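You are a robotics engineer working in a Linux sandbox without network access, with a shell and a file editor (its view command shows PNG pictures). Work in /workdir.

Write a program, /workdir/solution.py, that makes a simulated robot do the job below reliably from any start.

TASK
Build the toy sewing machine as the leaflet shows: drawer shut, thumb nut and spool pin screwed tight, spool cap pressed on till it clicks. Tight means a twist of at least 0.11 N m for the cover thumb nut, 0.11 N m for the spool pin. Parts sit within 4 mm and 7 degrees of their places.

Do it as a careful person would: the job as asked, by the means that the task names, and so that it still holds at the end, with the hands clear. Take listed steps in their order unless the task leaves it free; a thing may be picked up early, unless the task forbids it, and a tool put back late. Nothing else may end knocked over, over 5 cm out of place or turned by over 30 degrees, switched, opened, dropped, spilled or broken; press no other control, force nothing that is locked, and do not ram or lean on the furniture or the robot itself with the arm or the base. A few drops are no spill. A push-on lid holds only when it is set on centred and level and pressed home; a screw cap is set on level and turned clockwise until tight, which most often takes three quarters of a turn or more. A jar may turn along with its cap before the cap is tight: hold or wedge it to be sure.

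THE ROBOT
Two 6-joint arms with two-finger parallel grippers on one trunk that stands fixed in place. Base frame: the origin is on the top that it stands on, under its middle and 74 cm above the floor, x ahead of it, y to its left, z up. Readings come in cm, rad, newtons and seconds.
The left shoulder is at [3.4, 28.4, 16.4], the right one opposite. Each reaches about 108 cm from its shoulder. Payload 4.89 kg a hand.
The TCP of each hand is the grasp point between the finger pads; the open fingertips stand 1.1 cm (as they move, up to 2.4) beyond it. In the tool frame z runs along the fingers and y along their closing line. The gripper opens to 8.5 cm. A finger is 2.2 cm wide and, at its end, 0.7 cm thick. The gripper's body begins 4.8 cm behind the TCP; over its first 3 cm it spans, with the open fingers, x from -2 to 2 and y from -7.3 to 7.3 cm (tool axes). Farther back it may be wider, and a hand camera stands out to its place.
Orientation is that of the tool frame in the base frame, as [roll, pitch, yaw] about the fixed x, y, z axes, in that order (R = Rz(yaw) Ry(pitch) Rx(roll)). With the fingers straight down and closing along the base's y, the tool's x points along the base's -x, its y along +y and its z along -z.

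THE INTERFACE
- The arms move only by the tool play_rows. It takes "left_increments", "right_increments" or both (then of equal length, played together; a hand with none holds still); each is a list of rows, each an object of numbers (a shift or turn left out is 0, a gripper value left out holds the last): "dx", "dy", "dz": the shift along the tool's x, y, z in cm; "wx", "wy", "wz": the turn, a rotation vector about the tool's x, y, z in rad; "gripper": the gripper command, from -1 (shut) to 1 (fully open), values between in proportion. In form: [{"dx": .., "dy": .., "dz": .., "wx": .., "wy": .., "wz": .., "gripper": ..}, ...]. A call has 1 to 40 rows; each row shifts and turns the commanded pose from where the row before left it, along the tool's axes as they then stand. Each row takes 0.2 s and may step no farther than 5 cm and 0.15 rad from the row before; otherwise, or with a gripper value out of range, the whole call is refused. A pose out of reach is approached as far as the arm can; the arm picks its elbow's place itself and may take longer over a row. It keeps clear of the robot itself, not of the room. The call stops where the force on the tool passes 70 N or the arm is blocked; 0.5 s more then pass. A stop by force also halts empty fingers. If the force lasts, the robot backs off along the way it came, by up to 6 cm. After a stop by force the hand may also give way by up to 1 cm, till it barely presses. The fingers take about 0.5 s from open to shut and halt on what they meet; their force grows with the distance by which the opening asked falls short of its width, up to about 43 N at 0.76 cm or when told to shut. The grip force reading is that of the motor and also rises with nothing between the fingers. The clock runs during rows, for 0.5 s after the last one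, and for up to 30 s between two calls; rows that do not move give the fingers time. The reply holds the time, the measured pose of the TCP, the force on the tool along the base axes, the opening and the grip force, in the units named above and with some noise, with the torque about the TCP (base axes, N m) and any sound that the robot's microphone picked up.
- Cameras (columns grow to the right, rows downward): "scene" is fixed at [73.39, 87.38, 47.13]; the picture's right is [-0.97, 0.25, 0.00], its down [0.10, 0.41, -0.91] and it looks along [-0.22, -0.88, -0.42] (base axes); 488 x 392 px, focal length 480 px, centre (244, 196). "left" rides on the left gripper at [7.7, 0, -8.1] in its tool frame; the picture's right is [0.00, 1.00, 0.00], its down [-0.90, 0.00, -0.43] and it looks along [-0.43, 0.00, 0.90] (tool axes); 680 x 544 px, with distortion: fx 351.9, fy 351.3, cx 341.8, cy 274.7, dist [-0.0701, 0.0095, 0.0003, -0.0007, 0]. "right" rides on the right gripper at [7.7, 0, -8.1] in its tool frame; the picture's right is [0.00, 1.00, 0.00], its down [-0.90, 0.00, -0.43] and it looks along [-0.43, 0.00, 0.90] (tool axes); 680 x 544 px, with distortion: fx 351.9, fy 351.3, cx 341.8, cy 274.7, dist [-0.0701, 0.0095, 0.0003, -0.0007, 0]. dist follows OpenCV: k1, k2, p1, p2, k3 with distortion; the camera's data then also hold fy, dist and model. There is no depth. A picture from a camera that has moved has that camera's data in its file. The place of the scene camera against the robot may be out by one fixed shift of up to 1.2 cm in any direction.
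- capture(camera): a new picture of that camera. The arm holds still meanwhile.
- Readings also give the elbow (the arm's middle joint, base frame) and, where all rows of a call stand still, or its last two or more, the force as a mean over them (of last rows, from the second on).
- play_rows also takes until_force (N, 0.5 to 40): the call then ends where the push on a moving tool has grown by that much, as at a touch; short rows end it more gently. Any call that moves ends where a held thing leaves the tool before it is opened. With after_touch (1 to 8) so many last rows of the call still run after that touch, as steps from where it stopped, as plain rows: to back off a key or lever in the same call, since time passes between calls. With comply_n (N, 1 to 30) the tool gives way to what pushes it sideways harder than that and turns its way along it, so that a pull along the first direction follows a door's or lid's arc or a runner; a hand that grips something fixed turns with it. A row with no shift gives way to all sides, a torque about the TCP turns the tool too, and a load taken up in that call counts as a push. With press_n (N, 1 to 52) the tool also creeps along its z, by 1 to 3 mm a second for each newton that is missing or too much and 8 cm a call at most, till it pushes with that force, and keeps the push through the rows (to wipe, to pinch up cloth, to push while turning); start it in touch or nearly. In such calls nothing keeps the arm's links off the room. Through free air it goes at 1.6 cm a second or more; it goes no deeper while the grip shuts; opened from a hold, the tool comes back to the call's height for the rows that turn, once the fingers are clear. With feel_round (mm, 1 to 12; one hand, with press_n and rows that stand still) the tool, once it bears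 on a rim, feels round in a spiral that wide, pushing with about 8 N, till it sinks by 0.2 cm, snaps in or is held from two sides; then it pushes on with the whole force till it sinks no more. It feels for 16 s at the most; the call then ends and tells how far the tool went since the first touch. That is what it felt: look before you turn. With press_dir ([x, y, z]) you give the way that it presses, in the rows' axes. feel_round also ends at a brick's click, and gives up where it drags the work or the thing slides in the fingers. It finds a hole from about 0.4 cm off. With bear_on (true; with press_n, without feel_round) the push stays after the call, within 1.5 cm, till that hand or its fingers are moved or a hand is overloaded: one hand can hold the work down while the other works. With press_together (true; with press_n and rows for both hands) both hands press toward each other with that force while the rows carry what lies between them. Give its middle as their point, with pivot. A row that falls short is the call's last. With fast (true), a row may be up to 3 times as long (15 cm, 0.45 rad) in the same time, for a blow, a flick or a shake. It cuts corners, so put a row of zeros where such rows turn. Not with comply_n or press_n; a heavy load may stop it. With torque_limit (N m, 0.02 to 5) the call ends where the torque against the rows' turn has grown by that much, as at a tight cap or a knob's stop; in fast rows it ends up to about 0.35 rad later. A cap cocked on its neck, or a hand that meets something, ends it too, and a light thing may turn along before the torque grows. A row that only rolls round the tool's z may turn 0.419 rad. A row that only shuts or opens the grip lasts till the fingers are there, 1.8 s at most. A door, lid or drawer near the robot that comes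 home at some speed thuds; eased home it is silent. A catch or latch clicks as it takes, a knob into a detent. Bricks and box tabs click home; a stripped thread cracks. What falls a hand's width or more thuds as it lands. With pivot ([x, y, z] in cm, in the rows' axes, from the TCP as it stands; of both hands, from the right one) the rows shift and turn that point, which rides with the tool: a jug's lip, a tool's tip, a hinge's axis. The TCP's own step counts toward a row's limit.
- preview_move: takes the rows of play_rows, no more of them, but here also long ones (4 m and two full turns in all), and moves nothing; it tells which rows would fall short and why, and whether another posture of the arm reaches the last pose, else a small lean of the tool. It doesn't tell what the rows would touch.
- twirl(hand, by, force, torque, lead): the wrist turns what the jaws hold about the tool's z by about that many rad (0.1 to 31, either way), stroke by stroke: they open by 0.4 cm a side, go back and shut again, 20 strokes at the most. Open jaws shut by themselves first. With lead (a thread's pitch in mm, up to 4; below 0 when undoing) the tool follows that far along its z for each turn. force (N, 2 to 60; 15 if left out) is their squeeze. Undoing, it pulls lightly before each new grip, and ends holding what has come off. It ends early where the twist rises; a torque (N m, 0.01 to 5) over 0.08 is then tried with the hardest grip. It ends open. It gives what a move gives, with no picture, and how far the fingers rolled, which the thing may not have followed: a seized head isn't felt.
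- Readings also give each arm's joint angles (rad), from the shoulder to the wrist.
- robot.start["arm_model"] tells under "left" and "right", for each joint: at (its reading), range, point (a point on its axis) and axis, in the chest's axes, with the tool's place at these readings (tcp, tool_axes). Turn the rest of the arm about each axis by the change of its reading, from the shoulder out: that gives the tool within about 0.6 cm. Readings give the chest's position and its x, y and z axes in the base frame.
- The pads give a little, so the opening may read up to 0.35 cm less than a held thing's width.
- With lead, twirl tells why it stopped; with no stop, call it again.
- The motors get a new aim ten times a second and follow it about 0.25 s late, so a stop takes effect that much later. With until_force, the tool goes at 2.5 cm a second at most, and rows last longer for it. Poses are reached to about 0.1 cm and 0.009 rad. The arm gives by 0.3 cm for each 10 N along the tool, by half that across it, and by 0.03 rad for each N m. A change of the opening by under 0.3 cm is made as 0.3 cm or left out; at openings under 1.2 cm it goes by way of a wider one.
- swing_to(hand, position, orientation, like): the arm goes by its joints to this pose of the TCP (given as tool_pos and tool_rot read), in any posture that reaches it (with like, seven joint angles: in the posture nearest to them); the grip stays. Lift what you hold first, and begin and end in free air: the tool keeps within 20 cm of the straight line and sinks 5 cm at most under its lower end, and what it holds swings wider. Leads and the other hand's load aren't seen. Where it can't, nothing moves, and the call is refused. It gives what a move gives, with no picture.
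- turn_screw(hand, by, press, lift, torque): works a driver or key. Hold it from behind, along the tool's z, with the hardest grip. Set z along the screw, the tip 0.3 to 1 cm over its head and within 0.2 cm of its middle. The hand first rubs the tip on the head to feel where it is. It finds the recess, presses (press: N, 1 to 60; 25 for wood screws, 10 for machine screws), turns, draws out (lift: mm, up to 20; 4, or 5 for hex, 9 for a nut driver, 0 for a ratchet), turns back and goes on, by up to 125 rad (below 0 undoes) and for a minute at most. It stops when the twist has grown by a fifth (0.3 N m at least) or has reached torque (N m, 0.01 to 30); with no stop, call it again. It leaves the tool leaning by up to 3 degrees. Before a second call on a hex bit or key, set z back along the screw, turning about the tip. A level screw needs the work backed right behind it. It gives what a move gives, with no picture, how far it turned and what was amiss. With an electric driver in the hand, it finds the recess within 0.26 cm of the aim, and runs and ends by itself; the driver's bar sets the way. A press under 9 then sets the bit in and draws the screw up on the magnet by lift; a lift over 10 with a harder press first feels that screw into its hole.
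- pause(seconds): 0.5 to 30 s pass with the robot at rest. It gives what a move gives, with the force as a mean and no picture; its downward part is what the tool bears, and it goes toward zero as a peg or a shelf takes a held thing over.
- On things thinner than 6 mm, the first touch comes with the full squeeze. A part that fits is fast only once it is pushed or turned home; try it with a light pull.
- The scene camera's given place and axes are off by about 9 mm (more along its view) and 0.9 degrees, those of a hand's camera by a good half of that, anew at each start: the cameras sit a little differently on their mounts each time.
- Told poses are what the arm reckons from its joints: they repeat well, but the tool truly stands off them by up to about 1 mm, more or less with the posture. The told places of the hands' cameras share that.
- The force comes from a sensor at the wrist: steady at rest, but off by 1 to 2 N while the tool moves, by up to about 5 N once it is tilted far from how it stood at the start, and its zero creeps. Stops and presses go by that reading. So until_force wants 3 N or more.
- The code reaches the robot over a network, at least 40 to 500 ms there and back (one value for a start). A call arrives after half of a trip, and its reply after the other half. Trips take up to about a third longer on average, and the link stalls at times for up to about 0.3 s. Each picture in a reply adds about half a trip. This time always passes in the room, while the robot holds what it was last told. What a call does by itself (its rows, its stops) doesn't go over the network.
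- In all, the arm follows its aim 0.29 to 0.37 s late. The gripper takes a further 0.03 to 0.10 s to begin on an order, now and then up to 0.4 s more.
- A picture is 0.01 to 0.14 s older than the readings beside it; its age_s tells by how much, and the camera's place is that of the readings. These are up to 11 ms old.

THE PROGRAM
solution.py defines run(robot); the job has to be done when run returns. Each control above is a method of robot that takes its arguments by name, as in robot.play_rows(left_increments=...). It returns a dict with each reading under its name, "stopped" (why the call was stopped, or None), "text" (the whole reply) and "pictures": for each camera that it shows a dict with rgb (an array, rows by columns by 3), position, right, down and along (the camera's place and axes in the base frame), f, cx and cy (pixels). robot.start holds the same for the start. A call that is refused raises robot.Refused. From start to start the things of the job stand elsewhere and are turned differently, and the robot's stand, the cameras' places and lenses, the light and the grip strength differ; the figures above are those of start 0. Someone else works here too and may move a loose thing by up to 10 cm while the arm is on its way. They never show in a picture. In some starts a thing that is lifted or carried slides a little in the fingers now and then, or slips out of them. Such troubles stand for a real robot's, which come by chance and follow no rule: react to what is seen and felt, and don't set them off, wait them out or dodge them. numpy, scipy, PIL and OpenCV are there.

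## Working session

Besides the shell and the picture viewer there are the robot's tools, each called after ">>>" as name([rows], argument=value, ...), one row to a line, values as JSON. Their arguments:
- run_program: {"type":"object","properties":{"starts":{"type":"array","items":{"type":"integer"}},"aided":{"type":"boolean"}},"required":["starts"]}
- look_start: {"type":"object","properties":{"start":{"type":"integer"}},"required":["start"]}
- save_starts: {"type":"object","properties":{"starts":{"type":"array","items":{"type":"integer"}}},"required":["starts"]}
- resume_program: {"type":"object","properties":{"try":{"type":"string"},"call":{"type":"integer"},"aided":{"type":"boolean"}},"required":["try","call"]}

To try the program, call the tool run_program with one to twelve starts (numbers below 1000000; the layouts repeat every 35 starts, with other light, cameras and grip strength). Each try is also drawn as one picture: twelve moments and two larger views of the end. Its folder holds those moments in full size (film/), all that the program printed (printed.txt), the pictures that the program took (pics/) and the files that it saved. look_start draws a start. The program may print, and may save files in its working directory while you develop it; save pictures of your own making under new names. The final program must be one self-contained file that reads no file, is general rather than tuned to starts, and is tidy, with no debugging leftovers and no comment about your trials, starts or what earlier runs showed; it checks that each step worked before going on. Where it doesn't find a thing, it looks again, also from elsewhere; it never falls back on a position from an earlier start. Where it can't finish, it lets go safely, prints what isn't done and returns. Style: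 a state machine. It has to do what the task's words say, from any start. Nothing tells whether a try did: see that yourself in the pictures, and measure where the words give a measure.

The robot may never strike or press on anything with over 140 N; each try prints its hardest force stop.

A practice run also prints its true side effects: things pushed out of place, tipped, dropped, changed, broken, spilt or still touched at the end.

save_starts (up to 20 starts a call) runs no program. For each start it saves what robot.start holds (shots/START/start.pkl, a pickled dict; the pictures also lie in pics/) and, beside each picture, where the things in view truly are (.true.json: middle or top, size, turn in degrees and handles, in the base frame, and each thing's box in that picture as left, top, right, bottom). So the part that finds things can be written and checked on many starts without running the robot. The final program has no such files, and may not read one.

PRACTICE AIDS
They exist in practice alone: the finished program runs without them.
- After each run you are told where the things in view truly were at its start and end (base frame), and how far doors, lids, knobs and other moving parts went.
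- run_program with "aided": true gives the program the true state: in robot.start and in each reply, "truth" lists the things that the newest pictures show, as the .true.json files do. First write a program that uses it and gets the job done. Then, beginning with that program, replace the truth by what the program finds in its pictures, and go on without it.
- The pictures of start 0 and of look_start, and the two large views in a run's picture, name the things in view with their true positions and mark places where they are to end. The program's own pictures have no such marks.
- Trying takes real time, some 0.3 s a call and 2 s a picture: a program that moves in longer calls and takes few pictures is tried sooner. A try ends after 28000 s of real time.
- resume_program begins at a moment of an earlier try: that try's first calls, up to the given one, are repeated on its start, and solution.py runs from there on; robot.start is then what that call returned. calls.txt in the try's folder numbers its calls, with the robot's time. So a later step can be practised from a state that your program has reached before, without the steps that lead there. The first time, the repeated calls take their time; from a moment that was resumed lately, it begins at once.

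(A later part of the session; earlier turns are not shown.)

```bash
cd /workdir && ls && wc -l dev/src/*.py && cat dev/mk.sh && cat dev/src/10_geometry.py dev/src/20_kit.py
```

```text
__pycache__
dev
pics
runs
shots
solution.py
start0
tab.py
tmp
   306 dev/src/10_geometry.py
   226 dev/src/20_kit.py
   222 dev/src/30_vision.py
   198 dev/src/40_hand.py
   169 dev/src/45_colour.py
   220 dev/src/50_find.py
   199 dev/src/60_room.py
   212 dev/src/70_grips.py
   509 dev/src/80_job.py
  2261 total
#!/bin/bash
# mk.sh [extra files]: development build
cd /workdir && cat dev/src/*.py "$@" dev/shim.py > solution.py && python3 -m py_compile solution.py && wc -l solution.py
"""Build the toy sewing machine with two arms.

Every thing on the table has a small solid model.  The models are found in the
hand cameras' pictures by their colours, fitted by their edges, and then serve
to plan grips and ways that touch nothing else.  A state machine (class Job)
takes the parts through the leaflet's steps and checks each of them.

Lengths are in cm and angles in rad.  A pose is a 4 x 4 matrix.
"""
import contextlib
import functools
import itertools
from dataclasses import dataclass, field

import cv2
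import numpy as np
from scipy import ndimage
from scipy.spatial.transform import Rotation

# ------------------------------------------------------------------ geometry

EX, EY, EZ = np.eye(3)


def rot(vector):
    """Rotation matrices for rotation vectors."""
    return Rotation.from_rotvec(vector).as_matrix()


def rotvec(matrix):
    return Rotation.from_matrix(matrix).as_rotvec()


def pose(place=(0, 0, 0), axes=np.eye(3)):
    place, axes = np.asarray(place, float), np.asarray(axes, float)
    out = np.zeros(np.broadcast_shapes(place.shape[:-1], axes.shape[:-2]) + (4, 4))
    out[..., :3, :3], out[..., :3, 3], out[..., 3, 3] = axes, place, 1
    return out


def inv(frames):
    return np.linalg.inv(frames)


def put(frames, points):
    """Points of a frame, or of several frames, in the outer frame."""
    return points @ np.swapaxes(frames[..., :3, :3], -1, -2) + frames[..., None, :3, 3]


def shifted(frames, by):
    return pose(by) @ frames


def nudged(frames, twist):
    """Frames shifted by twist[:3] and turned about their origins by twist[3:]."""
    return pose(frames[..., :3, 3] + twist[..., :3], rot(twist[..., 3:]) @ frames[..., :3, :3])


def twist_between(a, b):
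    return np.r_[b[:3, 3] - a[:3, 3], rotvec(b[:3, :3] @ a[:3, :3].T)]


def norm(v):
    return np.sqrt(np.einsum('...i,...i', v, v))


def dot(a, b):
    return np.einsum('...i,...i', a, b)


def unit(v):
    return v / (norm(v)[..., None] + 1e-12)


def swing(a, b):
    """The least rotation that takes direction a to direction b."""
    axis = np.cross(a, b)
    if norm(axis) < 1e-9:
        axis = 1e-9 * np.cross(a, np.eye(3)[np.argmin(np.abs(a))])
    return rot(axis / norm(axis) * np.arctan2(norm(axis), a @ b))


def spread(lo, hi, step):
    """Evenly spaced values from lo to hi, both included."""
    return np.linspace(lo, hi, int(np.ceil(abs(hi - lo) / step - 0.013)) + 1)


def middles(lo, hi, step):
    ends = np.linspace(lo, hi, max(1, int(abs(hi - lo) / step + 0.513)) + 1)
    return (ends[1:] + ends[:-1]) / 2


def ring(count):
    angles = np.arange(count) * 2 * np.pi / count
    return np.c_[np.cos(angles), np.sin(angles), np.zeros(count)]


def grid(*axes):
    return np.stack(np.meshgrid(*axes, indexing='ij'), -1).reshape(-1, len(axes))


@dataclass
class Box:
    """A block, or with no paint a recess, by its spans along x, y and z."""
    x: tuple
    y: tuple
    z: tuple
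    paint: str = None

    @property
    def ends(self):
        return np.sort(np.array([self.x, self.y, self.z], float)).T


@dataclass
class Turned:
    """A turned piece along z: (radius, z, paint from here on), bottom to top."""
    profile: list
    at: tuple = (0, 0)


@dataclass
class Hole:
    """The mouth of a bore."""
    at: tuple
    facing: np.ndarray
    radius: float


@dataclass
class Seam:
    """A closed line on a flat face."""
    corners: list
    facing: np.ndarray


def peg(x, y, radius, foot, top, paint, bevel=0.0):
    tip = [(radius, top - bevel, paint)] + [(radius - bevel, top, paint)] * (bevel > 0)
    return Turned([(0, foot, paint), (radius, foot, paint), *tip, (0, top, paint)], (x, y))


class Shape:
    """A rigid model: solids for clearance and hiding, edges and skin for seeing."""

    def __init__(self, *pieces, step=0.3):
        self.pieces, self.step = pieces, step
        solids = []
        for piece in pieces:
            if isinstance(piece, Box) and piece.paint:
                solids.append([*piece.ends.mean(0), *np.ptp(piece.ends, axis=0) / 2, 0])
            elif isinstance(piece, Turned):
                for (r0, z0, _), (r1, z1, _) in itertools.pairwise(piece.profile):
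                    if z1 > z0 and min(r0, r1) > 0:
                        solids.append([*piece.at, (z0 + z1) / 2, *[min(r0, r1)] * 2, (z1 - z0) / 2, 1])
        solids = np.array(solids, np.float32)
        self.mid, self.half, self.round = solids[:, :3], solids[:, 3:6], solids[:, 6] > 0
        self.lo, self.hi = (self.mid - self.half).min(0), (self.mid + self.half).max(0)
        self.centre, self.size = (self.lo + self.hi) / 2.0, self.hi - self.lo
        self.reach = norm(self.size) / 2
        self._edges, self._limbs, self._skin = [np.zeros((0, 13))], [np.zeros((0, 5))], []
        for piece in pieces:
            {Box: self._add_box, Turned: self._add_turned, Hole: self._add_hole,
             Seam: self._add_seam}[type(piece)](piece)
        self.edges, self.limbs = np.vstack(self._edges), np.vstack(self._limbs)
        skin = np.vstack(self._skin)
        skin = skin[self.distance(skin[:, :3] + 0.03 * skin[:, 3:6]) > 0]
        self.skin, self.normals, self.paints = skin[:, :3], skin[:, 3:6], skin[:, 6].astype(int)

    @staticmethod
    def _table(points, *columns):
        wide = [np.broadcast_to(c, (len(points), np.shape(c)[-1] if np.ndim(c) else 1)) for c in columns]
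        return np.hstack([points, *wide])

    def _in_blocks(self, points):
        inside = np.zeros(len(points), bool)
        for box in self.pieces:
            if isinstance(box, Box):
                inside[((points > box.ends[0]) & (points < box.ends[1])).all(1)] = bool(box.paint)
        return inside

    def _add_box(self, box):
        ends = box.ends
        for i, j, k in ((0, 1, 2), (1, 2, 0), (2, 0, 1)):
            along, u, v = np.eye(3)[[i, j, k]]
            points = grid(middles(*ends[:, i], self.step), ends[:, j], ends[:, k]) @ [along, u, v]
            signs = grid([-1, 1], [-1, 1])
            full = np.array([self._in_blocks(points + 0.02 * (a * u + b * v)) for a, b in signs]).T
            out = -full.astype(float) @ signs
            rounded = points - 0.025 * out @ [u, v]
            table = self._table(rounded, along, out[:, :1] * u, out[:, 1:] * v, 1)
            self._edges.append(table[full.sum(1) % 2 == 1])
            for side, level in zip((-1, 1), ends[:, i] if box.paint else ()):
                points = grid([level], spread(*ends[:, j], self.step), spread(*ends[:, k], self.step))
                self._skin.append(self._table(points @ [along, u, v], side * along, PAINTS.index(box.paint)))

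    def _add_turned(self, piece):
        foot, before = np.array([*piece.at, 0.0]), None
        for (r0, z0, paint), (r1, z1, _) in itertools.pairwise(piece.profile):
            length = np.hypot(r1 - r0, z1 - z0)
            out = np.array([z1 - z0, r0 - r1]) / length
            if before:
                way = ring(self._count(r0))
                crease = paint != before[1] or out @ before[0] < 0.75 and max(length, before[2]) > 0.2
                sides = [way * n[0] + EZ * n[1] for n in (before[0], out)]
                self._edges.append(self._table(foot + way * r0 + EZ * z0, np.cross(EZ, way), *sides, crease))
            for t in middles(0, 1, min(self.step, 0.3) / length):
                r, z = r0 + t * (r1 - r0), z0 + t * (z1 - z0)
                way = ring(self._count(r))
                self._skin.append(self._table(foot + way * r + EZ * z, way * out[0] + EZ * out[1],
                                              PAINTS.index(paint)))
                if z1 - z0 > 0.13:
                    self._limbs.append([[*piece.at, z, r, (r1 - r0) / (z1 - z0)]])
            before = out, paint, length

    def _add_hole(self, hole):
        way = ring(16) @ swing(EZ, hole.facing).T
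        self._edges.append(self._table(hole.at + way * hole.radius, np.cross(hole.facing, way),
                                       hole.facing, hole.facing, 1))

    def _add_seam(self, seam):
        for a, b in zip(np.array(seam.corners), np.roll(seam.corners, 1, axis=0)):
            points = a + middles(0, 1, self.step / norm(b - a))[:, None] * (b - a)
            self._edges.append(self._table(points, unit(b - a), seam.facing, seam.facing, 1))

    def _count(self, radius):
        return max(12, int(2 * np.pi * radius / self.step))

    def distance(self, points):
        """How far points of the shape's frame lie outside it."""
        x, y, z = (np.abs(points[..., i, None].astype(np.float32) - self.mid[:, i]) for i in range(3))
        x, y = (np.where(self.round, np.hypot(x, y), x) - self.half[:, 0],
                np.where(self.round, np.float32(-9), y - self.half[:, 1]))
        z -= self.half[:, 2]
        outside = np.sqrt(np.maximum(x, 0) ** 2 + np.maximum(y, 0) ** 2 + np.maximum(z, 0) ** 2)
        return (outside + np.minimum(np.maximum(np.maximum(x, y), z), 0)).min(-1)

    def hides(self, points, eyes, grown):
        """Which lines of sight, given in the shape's frame, pass through it."""
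        sight = unit(eyes - points)
        ahead = np.maximum(dot(self.centre - points, sight), 0)
        hidden = norm(points + ahead[:, None] * sight - self.centre) < self.reach + 2 * abs(grown)
        start = points[hidden].astype(np.float32).T[..., None] - self.mid.T[:, None]
        way = sight[hidden].astype(np.float32).T[..., None] + np.float32(1e-9)
        half = np.maximum(self.half + np.float32(grown), 0).T
        mid, span = -start / way, half[:, None] / np.abs(way)
        enter, leave = (mid - span).max(0), (mid + span).min(0)
        if self.round.any():
            flat = way[0] ** 2 + way[1] ** 2
            mid = -(start[0] * way[0] + start[1] * way[1]) / flat
            span = np.sqrt(np.maximum(mid ** 2 - (start[0] ** 2 + start[1] ** 2 - half[0] ** 2) / flat, 0))
            enter = np.where(self.round, np.maximum(enter, mid - span), enter)
            leave = np.where(self.round, np.minimum(leave, mid + span), leave)
        far = norm(eyes - points)[hidden, None] - 4.8
        hidden[hidden] = (np.minimum(leave, far) > np.maximum(enter, 0)).any(1)
        return hidden

    def outline(self, eyes, most=None):
        """Edge points seen from eyes: (which eye, which sample, point, tangent)."""
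        point, tangent, side_a, side_b, crease = np.split(self.edges, [3, 6, 9, 12], axis=1)
        a, b = (eyes @ side.T > dot(point, side) for side in (side_a, side_b))
        eye, sample = np.nonzero((a ^ b) | (a & (crease.T > 0)))
        found = [(eye, sample, point[sample], tangent[sample])]
        axis, radius, slope = self.limbs[:, :3], self.limbs[:, 3], self.limbs[:, 4]
        rel = eyes[:, None] - axis
        cosine = (radius + slope * rel[..., 2]) / (np.hypot(rel[..., 0], rel[..., 1]) + 1e-9)
        eye, sample = np.nonzero(np.abs(cosine) < 0.9)
        for n, side in enumerate((-1, 1)):
            angle = np.arctan2(rel[eye, sample, 1], rel[eye, sample, 0]) + side * np.arccos(cosine[eye, sample])
            way = np.c_[np.cos(angle), np.sin(angle), 0 * angle]
            found.append((eye, len(point) + 2 * sample + n, axis[sample] + way * radius[sample, None],
                          unit(way * slope[sample, None] + EZ)))
        eye, sample, point, tangent = map(np.concatenate, zip(*found))
        if most:
            keep = sample * 0.618034 % 1 * len(eye) < most * len(eyes)
            eye, sample, point, tangent = eye[keep], sample[keep], point[keep], tangent[keep]
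        seen = ~self.hides(point, eyes[eye], -0.03)
        return eye[seen], sample[seen], point[seen], tangent[seen]


@dataclass(eq=False)
class Body:
    """A shape at a pose."""
    shape: Shape
    pose: np.ndarray

    @property
    def centre(self):
        return put(self.pose, self.shape.centre[None])[0]

    @property
    def skin(self):
        return put(self.pose, self.shape.skin)

    def distance(self, points, limit):
        """How far points lie outside the body, counted up to limit."""
        local = (points - self.pose[:3, 3]) @ self.pose[:3, :3]
        near = ((local > self.shape.lo - limit) & (local < self.shape.hi + limit)).all(-1)
        out = np.full(points.shape[:-1], float(limit))
        out[near] = np.minimum(self.shape.distance(local[near]), limit)
        return out

    def hides(self, points, eye, grown=-0.04):
        back = inv(self.pose)
        return self.shape.hides(put(back, points), put(back, eye[None]), grown)


# ------------------------------------------------------------------- the kit

# A paint's tint (log red/green, log green/blue) at its palest and its deepest, and its scatter.
TINTS = {
    'mat': ((0, 0), (0.05, 0.08), 0.04), 'wood': ((0.04, 0.12), (0.42, 0.66), 0.07),
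    'pink': ((0.09, -0.09), (0.5, -0.01), 0.06), 'red': ((0.58, 0.04), (1.5, 0.08), 0.15),
    'brass': ((0.12, 0.4), (0.55, 1.5), 0.13), 'brown': ((0.25, 0.15), (0.72, 0.58), 0.09),
    'cream': ((-0.02, -0.06), (0.14, 0.2), 0.05), 'steel': ((0, -0.09), (0.18, 0.2), 0.07),
    'blue': ((-0.09, -0.3), (-0.35, -0.8), 0.12), 'yellow': ((0.05, 0.38), (0.28, 1.25), 0.09),
    'dark': ((0, 0), (0.3, 0.3), 0.3)}
PAINTS = list(TINTS)

# The base's x points to its drawer side, its y to the pillar's end.
BASE = Shape(
    Box((-6, 6), (-11, 11), (0, 2), 'wood'),
    Box((-6, 6), (-11, -9.3), (2, 3.4), 'wood'),
    Box((-6, 6), (-4.7, 11), (2, 3.4), 'wood'),
    Box((0.2, 6), (-2, 3), (0.5, 2.6)),
    peg(0, -7, 0.25, 2, 3.1, 'steel', 0.1),
    peg(0, -10.1, 0.29, 3.4, 4.15, 'steel', 0.12),
    peg(0, -3.9, 0.29, 3.4, 4.15, 'steel', 0.12),
    peg(-4.1, 0.5, 0.39, 3.4, 4.4, 'wood', 0.12),
    peg(4.3, 0.5, 0.6, 3.4, 4.85, 'wood', 0.12),
    peg(0.8, 8.3, 0.39, 3.4, 4.3, 'wood', 0.12),
    peg(-1, 6, 0.29, 3.4, 15.6, 'steel', 0.08), step=0.45)

MAT = Shape(Box((-14.5, 14.5), (-38, 38), (0, 1), 'mat'),
            Seam([(-14, -37.5, 1), (14, -37.5, 1), (14, 37.5, 1), (-14, 37.5, 1)], EZ), step=1.5)
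HOLDERS = Shape(
    Box((1.8, 4.2), (-30, -29), (1, 3.7), 'wood'), Box((1.8, 4.2), (-21.3, -20.3), (1, 3.7), 'wood'),
    *[Box(x, y, (3.7, 4.3), 'wood') for x in ((1.8, 2.53), (3.47, 4.2)) for y in ((-30, -29), (-21.3, -20.3))],
    Box((-12.3, -8.7), (-23.5, -19.5), (1, 2.95), 'wood'), Box((9, 12), (-22.5, -17.5), (1, 1.7), 'wood'),
    Box((6.3, 8.4), (29.9, 33.1), (1, 5.2), 'wood'), Box((-11.3, -8.7), (25.8, 34.2), (1, 3.95), 'wood'),
    step=0.5)
LEAFLET = Shape(Box((-0.3, 0), (-21, 21), (0, 29.7), 'cream'), step=1.5)
LEAFLET_LEAN = pose((0, 0, 0.5), rot(-EY * np.pi / 6))
ROD_TOP = np.array([[-1, 6, 15.6]])     # on the base
STUD_TOP = np.array([[-1, -0.5, 5.1]])  # on the arm
ARM_HEAD = np.array([[0, -8.2, 1.5]])


def bar(length, paint):
    return Shape(Turned([(0, -length, 'steel'), (0.29, -length, 'steel'), (0.29, 0, paint), (0.52, 0.02, paint),
                         (0.69, 0.25, paint), (0.69, 1.28, paint), (0.5, 1.47, paint), (0, 1.5, '')]), step=0.22)


SHAPES = {
    'bobbin': Shape(Turned([
        (0, 0, 'dark'), (0.3, 0, 'steel'), (1.03, 0, 'steel'), (1.03, 0.12, 'steel'), (0.98, 0.12, 'red'),
        (0.98, 1.08, 'steel'), (1.03, 1.08, 'steel'), (1.03, 1.2, 'steel'), (0.3, 1.2, 'dark'),
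        (0, 1.2, '')]), step=0.22),
    'drawer': Shape(
        Box((-2.45, 2.45), (0, 2), (-5.85, 0), 'brown'),
        Box((-2.12, 2.12), (0.3, 2), (-5.5, -0.35)),
        Turned([(0, 0, 'brass'), (0.32, 0, 'brass'), (0.32, 0.63, 'brass'), (0.7, 0.63, 'brass'),
                (0.7, 1.48, 'brass'), (0.55, 1.63, 'brass'), (0, 1.63, '')], (0, 1)), step=0.35),
    'plate': Shape(
        Box((-2.4, 2.4), (-3.8, 3.8), (0, 0.9), 'steel'),
        *[Hole((0, y, z), way, 0.35) for y in (-3.1, 3.1) for z, way in ((0, -EZ), (0.9, EZ))], step=0.4),
    'pincushion': Shape(Turned([
        (0, 0, 'dark'), (0.45, 0, 'wood'), (1.5, 0, 'wood'), (1.59, 0.15, 'wood'), (1.59, 1.58, 'red'),
        (1.54, 1.6, 'red'), (1.68, 1.98, 'red'), (1.54, 2.52, 'red'), (0.85, 3.03, 'red'), (0, 3.03, '')])),
    'thimble': Shape(Turned([
        (0, 0, 'dark'), (0.66, 0, 'brass'), (1.01, 0, 'brass'), (1.01, 0.16, 'brass'), (0.94, 0.26, 'brass'),
        (0.9, 1.72, 'brass'), (0.75, 1.99, 'brass'), (0.2, 2.18, 'brass'), (0, 2.2, '')]), step=0.2),
    'pillar': Shape(
        Box((-2.1, 2.1), (-2.5, 2.5), (0, 7), 'pink'),
        peg(0.8, 1.3, 0.39, 7, 7.8, 'wood', 0.12),
        Hole((-1, -1, 7), EZ, 0.35), Hole((-1, -1, 0), -EZ, 0.35), Hole((0.8, 1.3, 0), -EZ, 0.45),
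        Hole((2.1, 0, 3.8), EX, 0.45), step=0.4),
    'knob': Shape(Turned([
        (0, -1.5, 'wood'), (0.4, -1.5, 'wood'), (0.4, 0, 'cream'), (1.3, 0, 'cream'), (1.4, 0.1, 'cream'),
        (1.4, 1.02, 'cream'), (1.16, 1.25, 'cream'), (0.9, 1.27, 'cream'), (0.9, 1.44, 'cream'),
        (0.59, 1.44, 'brass'), (0.54, 1.57, 'brass'), (0, 1.57, '')]), step=0.25),
    'arm': Shape(
        Box((-2.1, 2.1), (-9.7, -4.55), (-2, 4), 'pink'),
        Box((-2.1, 2.1), (-4.55, 9.5), (0, 2.6), 'pink'),
        Box((0.35, 1.25), (-3, 9.5), (1.4, 2.6)),
        Box((0, 1.6), (1.95, 2.85), (1.1, 2.6)),
        peg(-1, -0.5, 0.28, 2.6, 5.1, 'steel', 0.08),
        Hole((-1, 6, 2.6), EZ, 0.35), Hole((-1, 6, 0), -EZ, 0.35), Hole((0.8, 8.3, 0), -EZ, 0.45),
        *[Hole((x, y, z), way, 0.35) for x, y in ((-0.7, -5.9), (0.7, -8.2))
          for z, way in ((-2, -EZ), (4, EZ))], step=0.45),
    'shaft': Shape(Turned([
        (0, -12.62, 'steel'), (0.4, -12.62, 'steel'), (0.4, -7.75, 'brass'), (0.71, -7.75, 'brass'),
        (0.71, -6.95, 'brass'), (0.4, -6.95, 'steel'), (0.4, 0, 'red'), (2.6, 0, 'red'), (2.8, 0.2, 'red'),
        (2.8, 1.2, 'red'), (2.6, 1.4, 'red'), (0, 1.4, '')]), step=0.35),
    'cover': Shape(
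        Box((-2.1, 2.1), (-7, 7), (0, 1.4), 'cream'),
        *[Hole((-1, y, z), way, 0.35) for y in (-3, 3.5) for z, way in ((0, -EZ), (1.4, EZ))], step=0.45),
    'pin': Shape(Turned([
        (0, 0, 'dark'), (0.32, 0, 'brown'), (1.23, 0, 'brown'), (1.23, 2.08, 'brown'), (0.29, 2.08, 'steel'),
        (0.29, 6.6, 'steel'), (0.23, 6.65, 'steel'), (0.23, 7.38, 'steel'), (0, 7.38, '')]), step=0.25),
    'nut': Shape(Turned([
        (0, 0, 'dark'), (0.32, 0, 'brass'), (1.14, 0, 'brass'), (1.22, 0.12, 'brass'), (1.22, 1.28, 'brass'),
        (1.14, 1.4, 'brass'), (0.32, 1.4, 'dark'), (0, 1.4, '')]), step=0.25),
    'needle bar': bar(8.4, 'blue'),
    'presser bar': bar(9.8, 'yellow'),
    'spool': Shape(Turned([
        (0, 0, 'dark'), (0.34, 0, 'red'), (1.24, 0, 'wood'), (1.49, 0.03, 'wood'), (1.49, 0.42, 'wood'),
        (1.44, 0.42, 'red'), (1.44, 3.98, 'wood'), (1.49, 3.98, 'wood'), (1.49, 4.37, 'wood'),
        (1.24, 4.4, 'red'), (0.34, 4.4, 'dark'), (0, 4.4, '')])),
    'cap': Shape(Turned([
        (0, 0, 'dark'), (0.3, 0, 'cream'), (0.9, 0, 'cream'), (0.9, 1.11, 'cream'), (0.6, 1.42, 'cream'),
        (0, 1.42, '')]), step=0.2),
}

HALF_TURN_X, HALF_TURN_Y, HALF_TURN_Z = rot(np.pi * np.eye(3))
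SQUARE_TURNS = Rotation.create_group('O').as_matrix()
SPINS = pose(axes=rot(np.arange(24)[:, None] * np.pi / 12 * EZ))
FORWARD = np.array([EY, EZ, EX]).T


@dataclass
class Pinch:
    """A way to hold a part, with points given midway between the pads."""
    axis: np.ndarray            # the closing line
    width: float
    lo: tuple                   # corners of the patch on which the pads may bear
    hi: tuple
    aims: tuple = ()            # where to hold it, the best first; by default in the middle
    cost: float = 0.0


def waist(width, low, high, *heights, cost=0.0):
    return Pinch(EX, width, (0, 0, low), (0, 0, high), [(0, 0, z) for z in heights], cost)


@dataclass(eq=False)
class Part:
    """A part of the kit and its place in the machine."""
    name: str
    seat: np.ndarray            # its pose on the base
    depth: float                # how far it slides from the first touch to its seat
    paint: str                  # the paint to look for
    heart: np.ndarray           # the middle of its thickest portion
    girth: float                # about half the width of that portion
    pinches: list
    host: str = 'base'          # what guides it to its seat
    way: tuple = (0, 0, 1)      # the side of the base from which it comes
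    finish: str = None          # what is left to do once it is on: shut, screw or click
    short: float = 0.0          # how far short of its seat it is let go
    round: bool = True          # whether it is alike all round its z
    twins: tuple = ()           # turns about its middle that change nothing
    home: np.ndarray = None     # its pose in its holder on the mat

    def __post_init__(self):
        self.shape, self.heart = SHAPES[self.name], np.array(self.heart, float)
        self.twins = pose(self.heart, [np.eye(3), *self.twins]) @ pose(-self.heart)
        self.plugged = np.isclose(self.shape.lo[2], -self.depth)
        turned = pose(self.heart, SQUARE_TURNS) @ pose(-self.heart)
        overlap = (self.shape.distance(put(turned, self.shape.skin[::5])) < 0.55).mean(1)
        self.lookalikes = self.distinct(turned[overlap > 0.7], 24)

    def apart(self, one, others):
        """How far poses of the part lie from one, and by what angle."""
        rel = (inv(one) @ others)[..., None, :, :] @ self.twins
        cosine = rel[..., 2, 2] if self.round else (np.trace(rel, axis1=-2, axis2=-1) - 2) / 2
        centre = self.shape.centre[None]
        return norm(put(rel, centre) - centre)[..., 0, 0], np.arccos(np.clip(cosine.max(-1), -1, 1))

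    def variants(self, frame):
        """The poses that are as good as this one."""
        if not self.round:
            return frame @ self.twins
        level = pose(axes=rot(EZ * np.arctan2(-frame[2, 0], frame[2, 1])))
        return ((frame @ level @ self.twins)[:, None] @ SPINS).reshape(-1, 4, 4)

    def nearest(self, frame, like):
        """The pose as good as frame that is turned least from another."""
        twins = frame @ self.twins
        if self.round:
            twins = np.array([pose(t[:3, 3], swing(like[:3, 2], t[:3, 2]) @ like[:3, :3]) for t in twins])
        return twins[np.argmax(np.trace(inv(like) @ twins, axis1=1, axis2=2))]

    def distinct(self, poses, count):
        """The first few poses that differ from each other."""
        kept = []
        while len(poses) and len(kept) < count:
            kept.append(poses[0])
            shift, angle = self.apart(poses[0], poses)
            poses = poses[shift + angle * self.shape.reach > 0.6]
        return np.array(kept)


PARTS = {part.name: part for part in (
    Part('bobbin', pose((0, -7, 2)), 1.1, 'any', (0, 0, 0.6), 1.0, [waist(2.04, 0, 1.2)], twins=[HALF_TURN_X]),
    Part('drawer', pose((5.87, 0.5, 0.53), FORWARD), 6.0, 'brown', (0, 1, -2.9), 2.4,
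         [Pinch(EX, 1.4, (0, 1, 0.65), (0, 1, 1.55), [(0, 1, 1.45)], cost=1),
          Pinch(EX, 4.9, (0, 0, -5.85), (0, 2, 0), [(0, 1, -1.3), (0, 1, -2.9), (0, 1, -4.6)])],
         way=EX, finish='shut', short=3.0, round=False),
    Part('plate', pose((0, -7, 3.4)), 0.8, 'steel', (0, 0, 0.45), 2.6,
         [Pinch(EX, 4.8, (0, -3.8, 0), (0, 3.8, 0.9), [(0, y, 0.45) for y in (0, -2, 2)]),
          Pinch(EY, 7.6, (-2.4, 0, 0), (2.4, 0, 0.9), cost=1)],
         round=False, twins=[HALF_TURN_X, HALF_TURN_Y, HALF_TURN_Z], home=pose((10.5, -20, 1.7))),
    Part('pincushion', pose((-4.1, 0.5, 3.4)), 1.0, 'red', (0, 0, 1.7), 1.5, [waist(3.25, 0.1, 1.6)]),
    Part('thimble', pose((4.3, 0.5, 3.4)), 1.5, 'brass', (0, 0, 1.1), 1.0, [waist(1.88, 0, 1.75, 1.1)]),
    Part('pillar', pose((0, 7, 3.4)), 12.2, 'pink', (0, 0, 3.5), 2.4,
         [Pinch(EX, 4.2, (0, -2.5, 0), (0, 2.5, 7), [(0, -0.5, 5.7), (0, 0, 3.5), (0, 0, 1.3)]),
          Pinch(EY, 5.0, (-2.1, 0, 0), (2.1, 0, 7), [(-0.5, 0, 5.7), (0, 0, 3.5), (0, 0, 1.3)])], round=False),
    Part('knob', pose((2.1, 7, 7.2), FORWARD), 1.5, 'cream', (0, 0, 0.6), 1.1, [waist(2.8, 0.05, 1.1, 0.9)],
         host='pillar', way=EX, home=pose((8.45, 31.5, 4), FORWARD)),
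    Part('arm', pose((0, 0, 10.4)), 5.2, 'pink', (0, 0, 1.0), 3.0,
         [Pinch(EX, 4.2, (0, -9.7, 0), (0, 9.5, 2.6), [(0, y, 1.3) for y in (0.5, -2, 3, -6.5)])],
         round=False, home=pose((-10.5, -25.5, 3))),
    Part('shaft', pose((0.8, 9.75, 12.2), swing(EZ, EY)), 1.5, 'red', (0, 0, 0.7), 1.8,
         [waist(5.6, 0.1, 1.3), Pinch(EZ, 1.4, (-1, 0.8, 0.7), (1, 2.6, 0.7), [(0, 2.1, 0.7)], cost=0.5),
          waist(0.8, -6.5, -0.5, -3)],
         host='arm', home=pose((3, -19.25, 4.1), swing(EZ, EY))),
    Part('cover', pose((0, 2.5, 13)), 2.6, 'cream', (0, 0, 0.7), 2.6,
         [Pinch(EX, 4.2, (0, -7, 0), (0, 7, 1.4), [(0, y, 0.7) for y in (0.25, -2.3, 2.8, -5, 5.3)])],
         host='arm', round=False, home=pose((-3.5, -28, 1))),
    Part('nut', pose((-1, -0.5, 14.4)), 1.2, 'brass', (0, 0, 0.7), 1.1, [waist(2.44, 0.05, 1.35)],
         host='arm', finish='screw', short=0.62, twins=[HALF_TURN_X]),
    Part('pin', pose((-1, 6, 14.4)), 1.2, 'brown', (0, 0, 1.05), 1.2, [waist(2.46, 0, 2.08)],
         finish='screw', short=0.7),
    Part('needle bar', pose((0.7, -8.2, 14.4)), 8.4, 'blue', (0, 0, 0.75), 0.7, [waist(1.4, 0.1, 1.4)],
         host='arm', home=pose((-10, 27.4, 9.4))),
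    Part('presser bar', pose((-0.7, -5.9, 14.4)), 9.8, 'yellow', (0, 0, 0.75), 0.7, [waist(1.4, 0.1, 1.4)],
         host='arm', home=pose((-10, 32.6, 10.8))),
    Part('spool', pose((-1, 6, 16.5)), 5.3, 'red', (0, 0, 2.2), 1.6, [waist(3.0, 0, 4.4, 3.2, 2.2)],
         host='pin', twins=[HALF_TURN_X]),
    Part('cap', pose((-1, 6, 21.1)), 0.7, 'cream', (0, 0, 0.7), 0.9, [waist(1.8, 0, 1.15)],
         host='pin', finish='click', short=0.15))}
```

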